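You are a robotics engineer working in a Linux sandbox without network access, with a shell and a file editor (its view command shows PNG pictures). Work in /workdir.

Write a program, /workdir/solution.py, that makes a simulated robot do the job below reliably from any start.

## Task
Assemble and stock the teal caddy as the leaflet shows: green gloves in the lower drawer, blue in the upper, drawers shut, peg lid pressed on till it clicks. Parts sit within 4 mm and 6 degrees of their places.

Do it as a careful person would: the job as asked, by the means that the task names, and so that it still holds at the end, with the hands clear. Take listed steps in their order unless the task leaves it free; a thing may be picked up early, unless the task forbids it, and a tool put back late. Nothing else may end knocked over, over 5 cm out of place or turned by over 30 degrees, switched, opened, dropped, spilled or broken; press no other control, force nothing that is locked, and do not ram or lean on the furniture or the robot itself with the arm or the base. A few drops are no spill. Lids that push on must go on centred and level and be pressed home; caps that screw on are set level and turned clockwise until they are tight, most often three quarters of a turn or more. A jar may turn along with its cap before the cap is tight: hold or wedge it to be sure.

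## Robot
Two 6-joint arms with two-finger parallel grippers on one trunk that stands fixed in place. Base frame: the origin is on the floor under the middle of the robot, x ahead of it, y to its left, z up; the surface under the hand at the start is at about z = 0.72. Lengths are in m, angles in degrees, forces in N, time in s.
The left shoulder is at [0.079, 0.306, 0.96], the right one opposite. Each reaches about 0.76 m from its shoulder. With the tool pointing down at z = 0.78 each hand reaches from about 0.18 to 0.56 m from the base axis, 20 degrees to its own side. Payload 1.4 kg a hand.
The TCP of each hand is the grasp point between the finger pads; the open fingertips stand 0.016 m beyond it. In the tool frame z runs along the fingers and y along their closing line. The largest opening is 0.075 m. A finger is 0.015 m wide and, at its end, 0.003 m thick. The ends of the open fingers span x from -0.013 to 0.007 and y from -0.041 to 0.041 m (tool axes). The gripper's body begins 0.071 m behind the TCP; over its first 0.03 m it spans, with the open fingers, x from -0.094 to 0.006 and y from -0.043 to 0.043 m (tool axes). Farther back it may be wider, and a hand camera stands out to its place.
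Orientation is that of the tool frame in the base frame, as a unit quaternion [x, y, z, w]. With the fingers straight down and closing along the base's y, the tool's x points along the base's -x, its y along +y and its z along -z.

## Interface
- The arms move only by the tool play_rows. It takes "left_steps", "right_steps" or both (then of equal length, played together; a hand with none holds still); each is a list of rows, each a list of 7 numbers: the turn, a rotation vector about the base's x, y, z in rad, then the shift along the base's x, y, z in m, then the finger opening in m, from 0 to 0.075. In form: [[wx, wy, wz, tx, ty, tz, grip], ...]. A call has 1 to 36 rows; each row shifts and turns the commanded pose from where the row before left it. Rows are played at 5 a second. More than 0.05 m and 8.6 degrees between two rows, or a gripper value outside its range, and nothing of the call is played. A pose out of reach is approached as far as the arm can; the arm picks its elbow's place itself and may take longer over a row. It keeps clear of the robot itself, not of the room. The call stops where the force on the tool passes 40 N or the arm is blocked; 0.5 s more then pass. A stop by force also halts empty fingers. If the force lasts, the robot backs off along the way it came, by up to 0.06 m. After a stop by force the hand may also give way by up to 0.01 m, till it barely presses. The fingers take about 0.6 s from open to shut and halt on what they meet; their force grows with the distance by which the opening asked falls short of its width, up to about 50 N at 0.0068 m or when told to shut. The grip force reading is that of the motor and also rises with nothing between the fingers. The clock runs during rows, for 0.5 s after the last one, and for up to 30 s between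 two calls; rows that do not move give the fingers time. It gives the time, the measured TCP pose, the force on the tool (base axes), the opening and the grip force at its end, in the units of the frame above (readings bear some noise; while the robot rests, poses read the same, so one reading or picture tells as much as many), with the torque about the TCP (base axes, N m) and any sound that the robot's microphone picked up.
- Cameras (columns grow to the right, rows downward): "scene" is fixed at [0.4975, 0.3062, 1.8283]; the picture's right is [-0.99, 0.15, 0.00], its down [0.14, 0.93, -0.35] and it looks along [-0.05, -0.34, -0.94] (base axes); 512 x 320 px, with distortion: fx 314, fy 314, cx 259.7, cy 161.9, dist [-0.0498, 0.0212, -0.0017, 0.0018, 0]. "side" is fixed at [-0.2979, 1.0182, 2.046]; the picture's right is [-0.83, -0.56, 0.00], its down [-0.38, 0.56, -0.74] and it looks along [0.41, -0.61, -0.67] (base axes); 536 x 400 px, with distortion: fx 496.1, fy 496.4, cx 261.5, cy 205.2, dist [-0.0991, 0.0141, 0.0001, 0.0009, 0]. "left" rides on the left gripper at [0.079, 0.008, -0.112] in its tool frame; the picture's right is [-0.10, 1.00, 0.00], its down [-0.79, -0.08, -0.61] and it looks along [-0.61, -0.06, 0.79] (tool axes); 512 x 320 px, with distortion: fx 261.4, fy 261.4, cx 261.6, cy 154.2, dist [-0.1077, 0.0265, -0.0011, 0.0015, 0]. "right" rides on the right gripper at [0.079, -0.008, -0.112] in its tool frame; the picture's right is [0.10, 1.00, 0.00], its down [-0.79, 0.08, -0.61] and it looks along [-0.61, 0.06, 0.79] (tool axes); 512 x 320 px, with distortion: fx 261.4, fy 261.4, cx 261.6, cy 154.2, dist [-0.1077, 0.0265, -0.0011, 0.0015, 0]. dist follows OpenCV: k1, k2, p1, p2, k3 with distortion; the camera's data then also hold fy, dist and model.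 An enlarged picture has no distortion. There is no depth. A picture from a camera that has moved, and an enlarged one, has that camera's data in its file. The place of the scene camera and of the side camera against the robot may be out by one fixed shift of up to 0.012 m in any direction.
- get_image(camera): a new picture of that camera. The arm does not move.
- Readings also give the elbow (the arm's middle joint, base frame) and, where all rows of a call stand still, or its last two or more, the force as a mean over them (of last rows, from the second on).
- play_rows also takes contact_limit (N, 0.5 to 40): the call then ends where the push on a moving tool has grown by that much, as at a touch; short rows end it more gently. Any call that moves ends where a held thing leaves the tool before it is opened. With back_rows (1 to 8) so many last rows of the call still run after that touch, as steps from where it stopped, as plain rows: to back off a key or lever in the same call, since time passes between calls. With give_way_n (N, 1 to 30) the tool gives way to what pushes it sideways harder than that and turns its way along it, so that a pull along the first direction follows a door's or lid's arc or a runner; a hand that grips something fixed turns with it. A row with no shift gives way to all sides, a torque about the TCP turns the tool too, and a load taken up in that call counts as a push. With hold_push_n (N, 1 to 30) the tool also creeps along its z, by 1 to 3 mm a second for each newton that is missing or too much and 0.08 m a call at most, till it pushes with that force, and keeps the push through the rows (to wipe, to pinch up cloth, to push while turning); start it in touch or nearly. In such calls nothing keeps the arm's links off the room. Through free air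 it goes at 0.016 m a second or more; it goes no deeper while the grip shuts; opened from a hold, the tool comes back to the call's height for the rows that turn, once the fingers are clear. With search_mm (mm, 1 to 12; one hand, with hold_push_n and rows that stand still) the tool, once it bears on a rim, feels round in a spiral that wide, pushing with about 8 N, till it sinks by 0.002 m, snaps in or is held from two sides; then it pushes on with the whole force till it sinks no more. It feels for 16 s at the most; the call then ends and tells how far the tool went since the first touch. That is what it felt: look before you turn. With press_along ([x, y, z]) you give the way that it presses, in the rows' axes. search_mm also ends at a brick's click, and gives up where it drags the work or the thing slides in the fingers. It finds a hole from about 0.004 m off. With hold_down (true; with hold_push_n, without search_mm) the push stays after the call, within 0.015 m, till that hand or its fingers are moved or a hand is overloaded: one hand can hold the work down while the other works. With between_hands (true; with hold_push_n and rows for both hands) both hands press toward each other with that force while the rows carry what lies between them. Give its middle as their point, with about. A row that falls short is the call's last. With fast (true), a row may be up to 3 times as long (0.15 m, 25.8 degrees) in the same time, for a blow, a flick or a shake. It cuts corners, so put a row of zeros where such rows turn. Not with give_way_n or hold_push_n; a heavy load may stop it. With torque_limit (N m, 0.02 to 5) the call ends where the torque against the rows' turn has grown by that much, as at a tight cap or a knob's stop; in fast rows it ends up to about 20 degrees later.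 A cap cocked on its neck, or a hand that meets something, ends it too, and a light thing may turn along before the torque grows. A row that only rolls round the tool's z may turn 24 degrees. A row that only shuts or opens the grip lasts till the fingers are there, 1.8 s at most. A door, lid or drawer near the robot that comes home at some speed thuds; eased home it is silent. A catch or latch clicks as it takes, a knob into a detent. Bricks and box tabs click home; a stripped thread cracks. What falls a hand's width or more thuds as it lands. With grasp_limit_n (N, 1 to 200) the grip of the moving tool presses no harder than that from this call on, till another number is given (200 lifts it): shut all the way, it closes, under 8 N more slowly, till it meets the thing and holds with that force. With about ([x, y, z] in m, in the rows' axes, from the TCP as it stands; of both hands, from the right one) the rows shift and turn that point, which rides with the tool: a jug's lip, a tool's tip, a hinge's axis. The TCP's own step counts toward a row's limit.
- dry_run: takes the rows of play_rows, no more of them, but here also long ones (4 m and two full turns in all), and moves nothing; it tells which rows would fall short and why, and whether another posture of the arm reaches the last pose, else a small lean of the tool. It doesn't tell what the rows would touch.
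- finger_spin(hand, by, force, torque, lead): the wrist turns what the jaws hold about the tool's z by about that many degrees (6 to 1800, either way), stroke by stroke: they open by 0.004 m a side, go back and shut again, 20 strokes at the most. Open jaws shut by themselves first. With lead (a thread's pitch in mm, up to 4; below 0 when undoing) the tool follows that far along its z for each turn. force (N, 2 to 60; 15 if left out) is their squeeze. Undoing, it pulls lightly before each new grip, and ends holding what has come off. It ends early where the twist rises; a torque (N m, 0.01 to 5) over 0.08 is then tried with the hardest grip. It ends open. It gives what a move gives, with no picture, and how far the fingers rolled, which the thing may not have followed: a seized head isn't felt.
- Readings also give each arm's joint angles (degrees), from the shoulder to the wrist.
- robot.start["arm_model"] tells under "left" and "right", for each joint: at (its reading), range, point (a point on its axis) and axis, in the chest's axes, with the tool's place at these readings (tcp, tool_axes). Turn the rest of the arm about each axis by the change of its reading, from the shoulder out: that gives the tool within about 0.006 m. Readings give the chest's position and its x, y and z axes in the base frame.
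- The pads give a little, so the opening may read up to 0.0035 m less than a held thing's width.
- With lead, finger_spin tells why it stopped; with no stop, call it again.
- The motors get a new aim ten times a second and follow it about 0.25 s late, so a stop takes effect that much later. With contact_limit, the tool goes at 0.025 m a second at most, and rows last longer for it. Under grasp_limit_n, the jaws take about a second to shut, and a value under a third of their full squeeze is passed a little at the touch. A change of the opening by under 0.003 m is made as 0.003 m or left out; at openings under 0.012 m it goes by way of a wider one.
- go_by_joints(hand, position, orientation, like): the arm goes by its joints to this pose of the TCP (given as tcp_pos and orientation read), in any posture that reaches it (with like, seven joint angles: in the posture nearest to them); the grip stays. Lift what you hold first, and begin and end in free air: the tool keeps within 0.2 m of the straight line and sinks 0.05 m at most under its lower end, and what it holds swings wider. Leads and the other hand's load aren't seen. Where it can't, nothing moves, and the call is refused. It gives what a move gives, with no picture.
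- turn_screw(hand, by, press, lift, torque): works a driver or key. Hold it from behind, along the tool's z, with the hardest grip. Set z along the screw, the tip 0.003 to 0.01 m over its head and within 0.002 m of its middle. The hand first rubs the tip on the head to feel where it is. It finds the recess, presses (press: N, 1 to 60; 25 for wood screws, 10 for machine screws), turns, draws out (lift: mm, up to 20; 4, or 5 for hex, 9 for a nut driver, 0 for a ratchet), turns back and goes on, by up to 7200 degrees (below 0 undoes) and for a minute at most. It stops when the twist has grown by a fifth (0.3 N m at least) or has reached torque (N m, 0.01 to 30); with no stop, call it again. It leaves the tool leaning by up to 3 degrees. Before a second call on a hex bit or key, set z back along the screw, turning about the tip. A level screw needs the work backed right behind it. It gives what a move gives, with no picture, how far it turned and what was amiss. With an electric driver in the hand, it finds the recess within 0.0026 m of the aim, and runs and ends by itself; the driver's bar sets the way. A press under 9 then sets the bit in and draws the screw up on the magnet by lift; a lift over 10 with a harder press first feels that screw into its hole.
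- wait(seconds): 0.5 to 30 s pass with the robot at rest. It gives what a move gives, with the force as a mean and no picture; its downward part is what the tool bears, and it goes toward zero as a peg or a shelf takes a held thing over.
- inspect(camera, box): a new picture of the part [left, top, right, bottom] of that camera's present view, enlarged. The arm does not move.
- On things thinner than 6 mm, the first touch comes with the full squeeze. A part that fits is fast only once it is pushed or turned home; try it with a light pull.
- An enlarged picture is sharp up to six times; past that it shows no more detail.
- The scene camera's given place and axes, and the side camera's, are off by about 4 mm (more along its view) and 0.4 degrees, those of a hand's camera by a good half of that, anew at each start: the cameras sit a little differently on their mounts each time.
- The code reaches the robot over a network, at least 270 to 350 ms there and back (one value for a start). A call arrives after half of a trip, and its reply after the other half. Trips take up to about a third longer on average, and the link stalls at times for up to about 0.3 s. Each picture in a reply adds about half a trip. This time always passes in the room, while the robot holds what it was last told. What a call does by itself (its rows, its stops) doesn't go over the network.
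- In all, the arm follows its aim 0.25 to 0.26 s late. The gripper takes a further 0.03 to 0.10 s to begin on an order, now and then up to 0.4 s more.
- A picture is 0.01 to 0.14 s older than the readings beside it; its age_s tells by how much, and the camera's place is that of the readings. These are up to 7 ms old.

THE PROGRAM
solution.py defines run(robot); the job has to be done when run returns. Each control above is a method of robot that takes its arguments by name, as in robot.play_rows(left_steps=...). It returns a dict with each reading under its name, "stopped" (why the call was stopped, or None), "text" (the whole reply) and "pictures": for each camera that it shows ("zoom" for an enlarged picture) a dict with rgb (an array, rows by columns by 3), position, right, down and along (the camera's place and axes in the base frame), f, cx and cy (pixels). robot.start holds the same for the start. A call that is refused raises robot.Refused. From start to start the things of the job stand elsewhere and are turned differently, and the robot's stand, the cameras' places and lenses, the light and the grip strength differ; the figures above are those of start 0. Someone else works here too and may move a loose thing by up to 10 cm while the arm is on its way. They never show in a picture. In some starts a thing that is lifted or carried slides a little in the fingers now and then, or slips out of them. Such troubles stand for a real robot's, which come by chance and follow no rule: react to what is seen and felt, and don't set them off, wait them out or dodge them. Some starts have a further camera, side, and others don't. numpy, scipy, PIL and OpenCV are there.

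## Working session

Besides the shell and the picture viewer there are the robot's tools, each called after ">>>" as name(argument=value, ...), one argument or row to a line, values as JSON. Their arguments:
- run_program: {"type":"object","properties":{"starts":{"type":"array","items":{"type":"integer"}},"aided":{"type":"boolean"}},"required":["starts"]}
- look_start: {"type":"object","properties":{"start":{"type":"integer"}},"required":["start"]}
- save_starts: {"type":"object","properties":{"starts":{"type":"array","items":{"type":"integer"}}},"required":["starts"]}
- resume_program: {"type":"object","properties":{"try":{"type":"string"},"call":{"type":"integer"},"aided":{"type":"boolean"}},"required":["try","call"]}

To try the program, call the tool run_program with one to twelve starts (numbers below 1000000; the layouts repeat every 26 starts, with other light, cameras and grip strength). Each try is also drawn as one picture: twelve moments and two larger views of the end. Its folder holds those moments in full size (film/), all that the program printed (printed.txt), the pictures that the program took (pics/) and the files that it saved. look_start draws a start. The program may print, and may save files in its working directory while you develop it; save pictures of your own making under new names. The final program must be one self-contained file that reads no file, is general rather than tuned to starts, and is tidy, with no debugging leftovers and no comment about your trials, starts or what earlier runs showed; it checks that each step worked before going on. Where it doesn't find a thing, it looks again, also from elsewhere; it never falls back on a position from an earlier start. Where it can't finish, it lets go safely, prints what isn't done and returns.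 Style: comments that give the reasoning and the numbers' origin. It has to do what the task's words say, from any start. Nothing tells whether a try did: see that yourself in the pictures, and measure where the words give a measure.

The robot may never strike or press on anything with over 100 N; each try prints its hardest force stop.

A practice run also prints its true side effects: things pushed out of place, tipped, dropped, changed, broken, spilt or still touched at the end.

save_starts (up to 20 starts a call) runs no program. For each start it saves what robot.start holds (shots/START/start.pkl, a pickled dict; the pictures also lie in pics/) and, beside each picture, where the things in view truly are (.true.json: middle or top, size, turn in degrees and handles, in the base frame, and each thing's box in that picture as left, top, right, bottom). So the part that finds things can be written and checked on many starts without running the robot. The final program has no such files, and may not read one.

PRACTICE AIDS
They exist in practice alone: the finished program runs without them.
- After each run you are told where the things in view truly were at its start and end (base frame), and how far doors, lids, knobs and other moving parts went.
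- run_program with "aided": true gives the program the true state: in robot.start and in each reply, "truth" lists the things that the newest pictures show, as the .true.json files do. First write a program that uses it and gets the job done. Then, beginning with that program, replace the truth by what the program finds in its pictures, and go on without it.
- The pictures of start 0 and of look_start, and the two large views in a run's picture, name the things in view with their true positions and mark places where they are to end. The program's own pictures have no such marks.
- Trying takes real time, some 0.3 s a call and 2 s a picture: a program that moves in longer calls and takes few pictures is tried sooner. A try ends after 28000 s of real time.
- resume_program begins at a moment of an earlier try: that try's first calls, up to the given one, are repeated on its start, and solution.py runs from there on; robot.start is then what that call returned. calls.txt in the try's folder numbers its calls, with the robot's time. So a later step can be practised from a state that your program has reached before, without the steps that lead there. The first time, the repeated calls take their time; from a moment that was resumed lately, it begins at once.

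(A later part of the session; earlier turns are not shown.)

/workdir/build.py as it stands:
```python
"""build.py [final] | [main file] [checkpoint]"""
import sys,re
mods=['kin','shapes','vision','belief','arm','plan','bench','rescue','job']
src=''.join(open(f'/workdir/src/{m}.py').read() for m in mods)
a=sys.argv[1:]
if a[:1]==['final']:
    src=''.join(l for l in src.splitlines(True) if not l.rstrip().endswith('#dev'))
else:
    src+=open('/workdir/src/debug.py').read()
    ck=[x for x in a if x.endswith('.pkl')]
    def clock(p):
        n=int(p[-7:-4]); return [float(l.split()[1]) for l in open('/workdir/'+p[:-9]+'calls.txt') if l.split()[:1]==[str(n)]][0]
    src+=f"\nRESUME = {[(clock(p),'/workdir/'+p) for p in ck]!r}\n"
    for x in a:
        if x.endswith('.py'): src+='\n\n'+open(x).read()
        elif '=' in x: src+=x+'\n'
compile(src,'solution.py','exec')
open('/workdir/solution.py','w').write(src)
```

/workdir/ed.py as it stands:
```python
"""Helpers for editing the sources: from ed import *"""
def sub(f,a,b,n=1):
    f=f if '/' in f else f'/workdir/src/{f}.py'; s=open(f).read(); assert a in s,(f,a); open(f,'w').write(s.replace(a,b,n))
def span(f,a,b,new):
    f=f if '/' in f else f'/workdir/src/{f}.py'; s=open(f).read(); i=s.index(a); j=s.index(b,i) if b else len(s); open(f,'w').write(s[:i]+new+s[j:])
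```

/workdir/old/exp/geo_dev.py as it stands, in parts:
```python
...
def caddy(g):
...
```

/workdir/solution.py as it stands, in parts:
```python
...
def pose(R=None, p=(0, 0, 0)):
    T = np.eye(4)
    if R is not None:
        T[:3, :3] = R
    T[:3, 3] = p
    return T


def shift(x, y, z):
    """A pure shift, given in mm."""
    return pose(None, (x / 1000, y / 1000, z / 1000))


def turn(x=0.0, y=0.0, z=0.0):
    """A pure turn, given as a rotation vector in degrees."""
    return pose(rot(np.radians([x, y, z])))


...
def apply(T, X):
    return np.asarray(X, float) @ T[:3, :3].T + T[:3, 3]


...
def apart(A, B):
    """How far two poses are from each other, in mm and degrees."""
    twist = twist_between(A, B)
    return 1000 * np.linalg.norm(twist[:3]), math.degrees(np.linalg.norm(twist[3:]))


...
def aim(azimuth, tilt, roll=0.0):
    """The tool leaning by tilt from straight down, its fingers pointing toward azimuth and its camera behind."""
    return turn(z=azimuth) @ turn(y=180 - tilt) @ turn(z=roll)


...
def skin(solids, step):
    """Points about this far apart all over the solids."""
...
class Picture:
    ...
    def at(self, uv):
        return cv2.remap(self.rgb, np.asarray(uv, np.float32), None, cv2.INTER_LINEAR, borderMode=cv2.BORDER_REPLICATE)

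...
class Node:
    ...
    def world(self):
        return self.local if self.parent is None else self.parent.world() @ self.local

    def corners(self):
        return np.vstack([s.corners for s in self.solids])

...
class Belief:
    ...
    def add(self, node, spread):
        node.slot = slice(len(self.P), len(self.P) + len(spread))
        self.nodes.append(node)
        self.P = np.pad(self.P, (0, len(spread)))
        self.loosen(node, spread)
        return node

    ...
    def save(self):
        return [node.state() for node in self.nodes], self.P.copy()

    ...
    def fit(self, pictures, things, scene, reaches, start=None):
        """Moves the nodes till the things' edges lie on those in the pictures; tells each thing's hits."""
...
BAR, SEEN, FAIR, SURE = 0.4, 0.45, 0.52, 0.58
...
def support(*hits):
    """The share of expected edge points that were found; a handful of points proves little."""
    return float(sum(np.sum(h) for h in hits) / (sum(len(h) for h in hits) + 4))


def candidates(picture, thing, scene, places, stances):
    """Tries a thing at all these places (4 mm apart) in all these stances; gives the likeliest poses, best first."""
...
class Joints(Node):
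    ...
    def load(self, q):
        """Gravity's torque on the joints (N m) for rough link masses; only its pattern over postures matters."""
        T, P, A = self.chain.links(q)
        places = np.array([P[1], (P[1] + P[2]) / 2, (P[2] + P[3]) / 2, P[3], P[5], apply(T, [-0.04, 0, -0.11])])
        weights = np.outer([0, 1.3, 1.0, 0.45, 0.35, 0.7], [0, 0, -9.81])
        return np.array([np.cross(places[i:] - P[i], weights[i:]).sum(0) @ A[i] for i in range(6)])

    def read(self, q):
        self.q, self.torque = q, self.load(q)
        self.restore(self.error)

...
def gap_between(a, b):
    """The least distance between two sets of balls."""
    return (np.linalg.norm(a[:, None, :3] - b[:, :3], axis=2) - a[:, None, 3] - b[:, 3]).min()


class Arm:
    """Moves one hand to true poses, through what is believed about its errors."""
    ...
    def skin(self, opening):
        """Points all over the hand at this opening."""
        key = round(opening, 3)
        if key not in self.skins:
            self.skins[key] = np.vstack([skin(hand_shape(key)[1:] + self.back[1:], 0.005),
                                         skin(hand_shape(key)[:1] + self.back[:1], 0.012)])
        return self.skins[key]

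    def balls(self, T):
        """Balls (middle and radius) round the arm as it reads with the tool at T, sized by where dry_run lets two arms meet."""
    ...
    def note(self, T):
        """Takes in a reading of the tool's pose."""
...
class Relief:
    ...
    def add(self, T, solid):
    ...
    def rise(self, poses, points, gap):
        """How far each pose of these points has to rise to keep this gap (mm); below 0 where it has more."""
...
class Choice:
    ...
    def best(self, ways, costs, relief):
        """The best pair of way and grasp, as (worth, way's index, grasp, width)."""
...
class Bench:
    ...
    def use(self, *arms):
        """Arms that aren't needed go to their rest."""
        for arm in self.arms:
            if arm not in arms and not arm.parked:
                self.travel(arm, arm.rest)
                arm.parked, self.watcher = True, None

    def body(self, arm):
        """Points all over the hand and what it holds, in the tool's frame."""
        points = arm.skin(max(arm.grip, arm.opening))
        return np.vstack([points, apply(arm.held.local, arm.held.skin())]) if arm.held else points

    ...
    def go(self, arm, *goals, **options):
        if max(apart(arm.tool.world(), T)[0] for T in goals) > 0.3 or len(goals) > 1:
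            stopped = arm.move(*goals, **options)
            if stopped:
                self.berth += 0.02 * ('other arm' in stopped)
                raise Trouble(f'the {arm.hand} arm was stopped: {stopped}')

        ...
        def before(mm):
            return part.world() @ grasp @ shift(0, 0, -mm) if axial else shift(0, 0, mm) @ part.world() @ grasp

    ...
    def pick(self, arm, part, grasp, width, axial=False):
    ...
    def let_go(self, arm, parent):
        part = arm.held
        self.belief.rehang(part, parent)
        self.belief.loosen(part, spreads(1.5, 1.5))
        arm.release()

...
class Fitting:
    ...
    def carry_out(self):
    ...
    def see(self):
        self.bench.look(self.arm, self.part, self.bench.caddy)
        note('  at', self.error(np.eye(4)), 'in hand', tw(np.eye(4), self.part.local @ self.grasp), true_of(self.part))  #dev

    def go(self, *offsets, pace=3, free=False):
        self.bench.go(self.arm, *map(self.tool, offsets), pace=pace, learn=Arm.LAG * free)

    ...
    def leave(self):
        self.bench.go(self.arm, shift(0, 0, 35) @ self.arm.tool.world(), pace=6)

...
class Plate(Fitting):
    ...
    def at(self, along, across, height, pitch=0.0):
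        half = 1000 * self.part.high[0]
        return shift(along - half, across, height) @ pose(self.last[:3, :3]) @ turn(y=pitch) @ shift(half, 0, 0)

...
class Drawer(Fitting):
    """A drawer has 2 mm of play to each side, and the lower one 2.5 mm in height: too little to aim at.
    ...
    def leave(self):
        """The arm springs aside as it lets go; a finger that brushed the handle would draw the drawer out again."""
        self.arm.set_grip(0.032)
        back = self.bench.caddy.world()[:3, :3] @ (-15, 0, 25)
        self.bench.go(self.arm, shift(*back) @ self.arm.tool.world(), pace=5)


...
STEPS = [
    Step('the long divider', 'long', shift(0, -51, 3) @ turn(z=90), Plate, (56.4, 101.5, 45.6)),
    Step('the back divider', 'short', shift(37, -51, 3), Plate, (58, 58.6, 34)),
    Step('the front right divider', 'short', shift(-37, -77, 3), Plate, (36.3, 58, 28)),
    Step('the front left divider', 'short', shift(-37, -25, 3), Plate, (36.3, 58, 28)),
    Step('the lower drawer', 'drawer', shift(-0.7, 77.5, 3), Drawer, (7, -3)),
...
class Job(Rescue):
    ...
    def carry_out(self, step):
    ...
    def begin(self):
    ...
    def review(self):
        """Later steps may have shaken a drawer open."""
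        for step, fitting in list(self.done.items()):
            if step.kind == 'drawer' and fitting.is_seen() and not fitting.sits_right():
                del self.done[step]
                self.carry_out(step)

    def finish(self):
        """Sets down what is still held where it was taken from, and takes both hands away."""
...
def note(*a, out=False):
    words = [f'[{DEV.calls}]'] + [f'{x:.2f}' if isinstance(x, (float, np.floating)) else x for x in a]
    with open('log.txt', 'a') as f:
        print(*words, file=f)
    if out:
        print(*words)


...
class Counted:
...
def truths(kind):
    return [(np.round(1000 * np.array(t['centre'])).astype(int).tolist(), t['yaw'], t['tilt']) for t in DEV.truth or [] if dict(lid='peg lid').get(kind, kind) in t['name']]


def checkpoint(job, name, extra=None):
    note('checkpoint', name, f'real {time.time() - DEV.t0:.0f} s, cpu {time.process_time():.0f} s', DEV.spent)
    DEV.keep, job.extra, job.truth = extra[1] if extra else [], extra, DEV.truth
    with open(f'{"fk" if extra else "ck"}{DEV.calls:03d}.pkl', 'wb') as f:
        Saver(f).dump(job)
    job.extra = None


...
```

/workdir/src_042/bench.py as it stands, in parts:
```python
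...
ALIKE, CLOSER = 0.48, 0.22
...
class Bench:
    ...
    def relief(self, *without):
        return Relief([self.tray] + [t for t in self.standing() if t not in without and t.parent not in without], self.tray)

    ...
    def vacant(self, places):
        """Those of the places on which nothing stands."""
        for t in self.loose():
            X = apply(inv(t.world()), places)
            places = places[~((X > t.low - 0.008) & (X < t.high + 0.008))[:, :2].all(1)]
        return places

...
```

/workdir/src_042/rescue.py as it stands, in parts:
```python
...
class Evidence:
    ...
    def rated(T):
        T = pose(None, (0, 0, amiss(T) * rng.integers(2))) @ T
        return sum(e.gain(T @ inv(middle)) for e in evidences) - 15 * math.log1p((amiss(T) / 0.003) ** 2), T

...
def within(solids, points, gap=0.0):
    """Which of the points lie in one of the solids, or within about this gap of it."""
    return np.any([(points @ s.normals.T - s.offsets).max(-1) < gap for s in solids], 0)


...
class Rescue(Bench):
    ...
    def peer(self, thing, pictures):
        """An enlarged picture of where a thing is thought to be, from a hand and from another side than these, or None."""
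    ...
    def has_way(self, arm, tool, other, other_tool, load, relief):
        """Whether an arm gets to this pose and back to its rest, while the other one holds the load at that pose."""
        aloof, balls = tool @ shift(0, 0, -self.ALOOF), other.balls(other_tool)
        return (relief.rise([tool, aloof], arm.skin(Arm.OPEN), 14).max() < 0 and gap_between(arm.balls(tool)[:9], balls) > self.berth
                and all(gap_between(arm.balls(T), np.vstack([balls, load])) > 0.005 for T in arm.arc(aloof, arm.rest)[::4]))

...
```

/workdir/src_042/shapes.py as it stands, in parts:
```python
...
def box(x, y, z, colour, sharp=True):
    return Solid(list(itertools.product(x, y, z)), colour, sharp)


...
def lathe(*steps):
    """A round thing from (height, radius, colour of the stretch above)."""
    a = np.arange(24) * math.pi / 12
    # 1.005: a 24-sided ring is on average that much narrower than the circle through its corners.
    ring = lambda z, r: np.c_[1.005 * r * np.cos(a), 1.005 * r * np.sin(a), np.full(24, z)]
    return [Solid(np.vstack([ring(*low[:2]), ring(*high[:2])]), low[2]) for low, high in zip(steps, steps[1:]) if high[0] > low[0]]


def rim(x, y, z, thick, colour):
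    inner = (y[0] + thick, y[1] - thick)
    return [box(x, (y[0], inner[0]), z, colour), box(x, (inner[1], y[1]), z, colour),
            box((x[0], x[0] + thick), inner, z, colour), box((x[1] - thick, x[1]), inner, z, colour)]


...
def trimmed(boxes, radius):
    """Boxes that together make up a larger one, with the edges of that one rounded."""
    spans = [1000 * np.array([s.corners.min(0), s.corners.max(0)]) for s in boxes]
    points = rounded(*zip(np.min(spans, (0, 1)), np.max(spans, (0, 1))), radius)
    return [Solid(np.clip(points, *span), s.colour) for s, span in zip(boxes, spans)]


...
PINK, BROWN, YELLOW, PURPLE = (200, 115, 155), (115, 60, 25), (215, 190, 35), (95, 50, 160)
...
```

```bash
cd /workdir && for f in kin shapes vision belief arm plan bench rescue job; do awk -v f=$f 'length>132 && !/#dev$/ {print f":"NR": "length": "$0}' src/$f.py; done
```

```text
shapes:92: 137:     return (trimmed(rim((-72.8, 72.8), (-47.3, 47.3), (0, 44), 2.5, WHITE), 1.8) + [box((-70.3, 70.3), (-44.8, 44.8), (0, 3), SHELTERED)]
shapes:135: 135:     purple=lathe((0, 17.5, WHITE), (13, 17.5, PURPLE), (62, 17.5, WHITE), (75, 17.5, WHITE), (75, 15.6, PURPLE), (75.2, 15.6, PURPLE)))
bench:116: 133:         """The camera's error is nearly the same for a thing and for the tray under it. One that isn't standing hangs on the tray."""
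bench:138: 139:         return len(self.vacant(T[None, :3, 3])) and (thing.holder is None or any(abs(apply(inv(H), T[:3, 3])[1]) < 0.006 for H in holders))
bench:145: 149:             for T in candidates(self.view, self.tray, [], grid(pose(None, (0.55, 0, TRAY_Z)), 200, 300), [turn(z=yaw) for yaw in range(-30, 31, 2)]):
bench:147: 137:                 fits.append((support(self.belief.fit([self.view], [self.tray], self.scene(), (6, 4, 3))[self.tray]), self.belief.save()))
bench:176: 143:             if sighting.likeness > least + CLOSER * (sighting.thing is not self.caddy) and apart(sighting.pose, sighting.thing.world())[0] < 7:
bench:184: 138:             found = [s for thing in {t.kind: t for t in self.missing if t.kind in kinds}.values() for s in self.sightings(picture, thing)]
bench:247: 136:         views = np.array([pose(None, points.mean(0)) @ turn(z=azimuth) @ turn(y=elevation) @ shift(-distance, 0, 0) @ turn(y=-elevation)
bench:280: 136:         for x, y, z, azimuth, tilt in (-110, 180, 230, 0, 5), (-90, 130, 200, -35, 20), (-60, 200, 190, 20, 30), (-110, 90, 190, 0, 12):
rescue:30: 133:         near = [np.roll(expected.reshape(*self.shape, 3), k, (0, 1)).reshape(-1, 3) for k in itertools.product((-1, 0, 1), repeat=2)]
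rescue:66: 136:     pool = [rated(pose(R, spot - R @ rng.choice(points) * 0.8)) for R, spot in zip(Rotation.random(len(spots), rng).as_matrix(), spots)]
rescue:84: 135:     low, high = np.stack([(s.corners.min(0), s.corners.max(0)) for s in part.solids], 1)[:, rng.integers(len(part.solids), size=count)]
rescue:90: 137:     return [(turn(z=360 * rng.random() * part.round) @ pose(R, p), width) for R, p, width in zip(frames, points, widths) if width < 0.07]
rescue:95: 147:     layers = [(x, side * (500 * width + out), z) for out in (-0.7, 1) for side in (-1, 1) for x in (-5, -0.5, 4) for z in np.arange(-8, 13.1, 1.5)]
rescue:162: 134:             picture = len(pictures) < 5 and best[0] < (FAIR if standing and len(pictures) < 3 else 0.8) and self.peer(thing, pictures)
rescue:183: 153:         tips = [apply(tool, [(x, y * (width / 2 + 0.005), 0.0135) for x in (-0.005, 0.005) for y in (-1, 1)]) for tool, (_, width) in zip(tools, grasps)]
rescue:211: 145:         if any(within(hand, apply(T, points), 0.006).any() for mm in (0, 25, 50) for T in (across @ shift(0, 0, -mm), shift(0, 0, mm) @ across)):
rescue:220: 139:             if relief.rise([np.eye(4)], load[:, :3], 14)[0] < 0 and all(self.has_way(*a, *b, load, relief) for a, b in (pair, pair[::-1])):
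rescue:227: 133:         return (relief.rise([tool, aloof], arm.skin(Arm.OPEN), 14).max() < 0 and gap_between(arm.balls(tool)[:9], balls) > self.berth
rescue:275: 135:                 targets = {arm: [pinch for pinch in firm if passing(arm, *pinch, finals[self.partner(arm)][:15])] for arm in self.arms}
job:150: 143:         return [(0.3 * (lean > 0) + lean / 15, np.eye(4), [shift(x, 0, z) @ turn(x=-lean) for x, z in ((-8, near + 20), (0, ribs), (0, last))])
job:219: 142:         return [(0, np.eye(4), [cls.at(cls.MOUTH + x, y, height, cls.SKEW, 1.5) for x, y, height in ((-16, 10, 30), (-12, 10, 3), (1, -4, 0))]
job:346: 136:         return [[self.caddy.world() @ step.seat @ S @ offset for offset in offsets] for _, S, offsets in ways], [way[0] for way in ways]
job:435: 142:         value, way, grasp, width, arm = max(((*choice.best(ways, costs, relief), choice.arm) for choice in choices), key=lambda best: best[0])
```

```bash
cd /workdir && python3 build.py final && cp solution.py /tmp/before.py && python3 - <<'EOF'
def brk(f, start, marker, align):
    """break the line starting with `start` before `marker`; the rest is aligned just after `align`"""
    p=f'src/{f}.py'; L=open(p).read().split('\n')
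    idx=[i for i,l in enumerate(L) if l.strip().startswith(start)]
    assert len(idx)==1,(f,start,idx)
    l=L[idx[0]]; k=l.index(marker); col=l.index(align)+len(align) if isinstance(align,str) else align
    L[idx[0]]=l[:k].rstrip()+'\n'+' '*col+l[k:]
    open(p,'w').write('\n'.join(L))
brk('shapes','return (trimmed(rim((-72.8','+ [box((-70.3','return (')
brk('shapes','purple=lathe(','(75, 15.6, PURPLE), (75.2','lathe(')
brk('bench','return len(self.vacant(T[None','or any(abs',' and (')
brk('bench','for T in candidates(self.view, self.tray','[turn(z=yaw)','candidates(')
brk('bench','fits.append((support(self.belief.fit(','self.belief.save()','fits.append((')
brk('bench','found = [s for thing in {t.kind','for s in self.sightings','found = [')
brk('rescue','near = [np.roll','for k in itertools','near = [')
brk('rescue','pool = [rated(pose(R, spot','for R, spot in zip','pool = [')
brk('rescue','return [(turn(z=360 * rng','for R, p, width in','return [')
brk('rescue','layers = [(x, side','for out in','layers = [')
brk('rescue','tips = [apply(tool','for tool, (_, width)','tips = [')
brk('rescue','if any(within(hand, apply(T, points), 0.006)','for mm in (0, 25, 50)','if any(')
brk('rescue','targets = {arm: [pinch for pinch in firm','for arm in self.arms','targets = {')
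brk('job','return [(0.3 * (lean > 0)','[shift(x, 0, z)','return [(')
brk('job','value, way, grasp, width, arm = max(((*choice','key=lambda','max(')
from ed import *
sub('bench','''"""The camera's error is nearly the same for a thing and for the tray under it. One that isn't standing hangs on the tray."""''',
 '''"""The camera's error is nearly the same for a thing and for the tray under it. A fallen thing hangs on the tray."""''')
sub('bench','''            if sighting.likeness > least + CLOSER * (sighting.thing is not self.caddy) and apart(sighting.pose, sighting.thing.world())[0] < 7:''',
'''            if (sighting.likeness > least + CLOSER * (sighting.thing is not self.caddy)
                    and apart(sighting.pose, sighting.thing.world())[0] < 7):''')
sub('bench','''        for x, y, z, azimuth, tilt in (-110, 180, 230, 0, 5), (-90, 130, 200, -35, 20), (-60, 200, 190, 20, 30), (-110, 90, 190, 0, 12):''',
'''        for x, y, z, azimuth, tilt in ((-110, 180, 230, 0, 5), (-90, 130, 200, -35, 20),
                                       (-60, 200, 190, 20, 30), (-110, 90, 190, 0, 12)):''')
sub('rescue','''            if relief.rise([np.eye(4)], load[:, :3], 14)[0] < 0 and all(self.has_way(*a, *b, load, relief) for a, b in (pair, pair[::-1])):''',
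'''            if (relief.rise([np.eye(4)], load[:, :3], 14)[0] < 0
                    and all(self.has_way(*a, *b, load, relief) for a, b in (pair, pair[::-1]))):''')
sub('rescue','''            picture = len(pictures) < 5 and best[0] < (FAIR if standing and len(pictures) < 3 else 0.8) and self.peer(thing, pictures)''',
'''            picture = (len(pictures) < 5 and best[0] < (FAIR if standing and len(pictures) < 3 else 0.8)
                       and self.peer(thing, pictures))''')
sub('job','''        return [[self.caddy.world() @ step.seat @ S @ offset for offset in offsets] for _, S, offsets in ways], [way[0] for way in ways]''',
'''        return ([[self.caddy.world() @ step.seat @ S @ offset for offset in offsets] for _, S, offsets in ways],
                [way[0] for way in ways])''')
sub('job','''        return [(0, np.eye(4), [cls.at(cls.MOUTH + x, y, height, cls.SKEW, 1.5) for x, y, height in ((-16, 10, 30), (-12, 10, 3), (1, -4, 0))]
                 + [np.eye(4)])]''','''        return [(0, np.eye(4), [cls.at(cls.MOUTH + x, y, height, cls.SKEW, 1.5)
                                for x, y, height in ((-16, 10, 30), (-12, 10, 3), (1, -4, 0))] + [np.eye(4)])]''')
EOF
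grep -n -A1 "views = np.array(\[pose(None, points.mean(0))" src/bench.py; grep -n -A2 "views = np.array(\[pose(None, points.mean(0))" src/bench.py | tail -1; grep -n -A1 "low, high = np.stack" src/rescue.py;  grep -n -A1 "return (relief.rise(\[tool, aloof" src/rescue.py; grep -n -A3 "return (trimmed(rim((-72.8" src/shapes.py
```

```text
252:        views = np.array([pose(None, points.mean(0)) @ turn(z=azimuth) @ turn(y=elevation) @ shift(-distance, 0, 0) @ turn(y=-elevation)
253-                          @ aim(0, 68 - elevation) @ pose(None, -arm.mount[:3, 3]) for azimuth in range(-90, 91, 10)
254-                          for elevation in (24, 30, 36, 44, 52, 62) for distance in (340, 400, 460, 530)])
86:    low, high = np.stack([(s.corners.min(0), s.corners.max(0)) for s in part.solids], 1)[:, rng.integers(len(part.solids), size=count)]
87-    across = np.eye(3)[rng.integers(3, size=count)] * rng.choice((-1, 1), (count, 1))
235:        return (relief.rise([tool, aloof], arm.skin(Arm.OPEN), 14).max() < 0 and gap_between(arm.balls(tool)[:9], balls) > self.berth
236-                and all(gap_between(arm.balls(T), np.vstack([balls, load])) > 0.005 for T in arm.arc(aloof, arm.rest)[::4]))
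92:    return (trimmed(rim((-72.8, 72.8), (-47.3, 47.3), (0, 44), 2.5, WHITE), 1.8)
93-            + [box((-70.3, 70.3), (-44.8, 44.8), (0, 3), SHELTERED)]
94-            + trimmed([box((-92.8, -71), (-5, 5), (12, 33.5), WHITE)], 1.5))
95-
```

```bash
cd /workdir && python3 - <<'EOF'
from ed import *
sub('bench','''        views = np.array([pose(None, points.mean(0)) @ turn(z=azimuth) @ turn(y=elevation) @ shift(-distance, 0, 0) @ turn(y=-elevation)
                          @ aim(0, 68 - elevation) @ pose(None, -arm.mount[:3, 3]) for azimuth in range(-90, 91, 10)
                          for elevation in (24, 30, 36, 44, 52, 62) for distance in (340, 400, 460, 530)])''',
'''        views = np.array([pose(None, points.mean(0)) @ turn(z=azimuth) @ turn(y=elevation) @ shift(-distance, 0, 0)
                          @ turn(y=-elevation) @ aim(0, 68 - elevation) @ pose(None, -arm.mount[:3, 3])
                          for azimuth in range(-90, 91, 10) for elevation in (24, 30, 36, 44, 52, 62)
                          for distance in (340, 400, 460, 530)])''')
sub('rescue','''    low, high = np.stack([(s.corners.min(0), s.corners.max(0)) for s in part.solids], 1)[:, rng.integers(len(part.solids), size=count)]''',
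'''    low, high = np.stack([(s.corners.min(0), s.corners.max(0))
                          for s in part.solids], 1)[:, rng.integers(len(part.solids), size=count)]''')
sub('rescue','''        return (relief.rise([tool, aloof], arm.skin(Arm.OPEN), 14).max() < 0 and gap_between(arm.balls(tool)[:9], balls) > self.berth
''','''        return (relief.rise([tool, aloof], arm.skin(Arm.OPEN), 14).max() < 0
                and gap_between(arm.balls(tool)[:9], balls) > self.berth
''')
EOF
python3 build.py final && python3 - <<'EOF'
import ast
def strip(t):
    for n in ast.walk(t):
        if isinstance(n,(ast.FunctionDef,ast.ClassDef,ast.Module)) and n.body and isinstance(n.body[0],ast.Expr) and isinstance(n.body[0].value,ast.Constant): n.body[0].value.value=''
    return ast.dump(t)
a,b=(strip(ast.parse(open(p).read())) for p in ('/tmp/before.py','/workdir/solution.py'))
print('same AST',a==b, max(map(len,open('/workdir/solution.py'))))
EOF
cat > t/bad2.py <<'EOF'
def run(robot):
    robot = Counted(robot)
    mode = int(abs(robot.start['left_tcp_pos'][0] * 1e4 + robot.start['right_tcp_pos'][1] * 1e4)) % 3
    note('mode', mode, out=True)
    job = Job(robot)
    spoilt = set()
    real_drawer = Drawer.insert

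    def drawer(self):
        real_drawer(self)
        if mode == 0 and not spoilt:
            spoilt.add(self.step)
            self.go(self.at(-8, 0, 0.6), pace=2)
            self.see()
    Drawer.insert = drawer
    try:
        job.begin()
        for step in STEPS:
            checkpoint(job, step.name)
            job.carry_out(step)
        checkpoint(job, 'review')
        if mode == 2:
            f = job.done[STEPS[6]]
            job.use(f.arm)
            job.pick(f.arm, f.part, f.grasp, f.width)
            f.go(f.at(-8, 0, 0.6), pace=2)
            job.let_go(f.arm, job.caddy)
            f.leave()
            job.use()
            note('spoilt', truths('drawer'))
        job.review()
    except job.mishaps as t:
        note('TROUBLE', t, out=True)
    checkpoint(job, 'end')
    job.finish()
EOF
python3 build.py t/bad2.py; rm -rf src_046; cp -r src src_046
```

```text
same AST True 133
```

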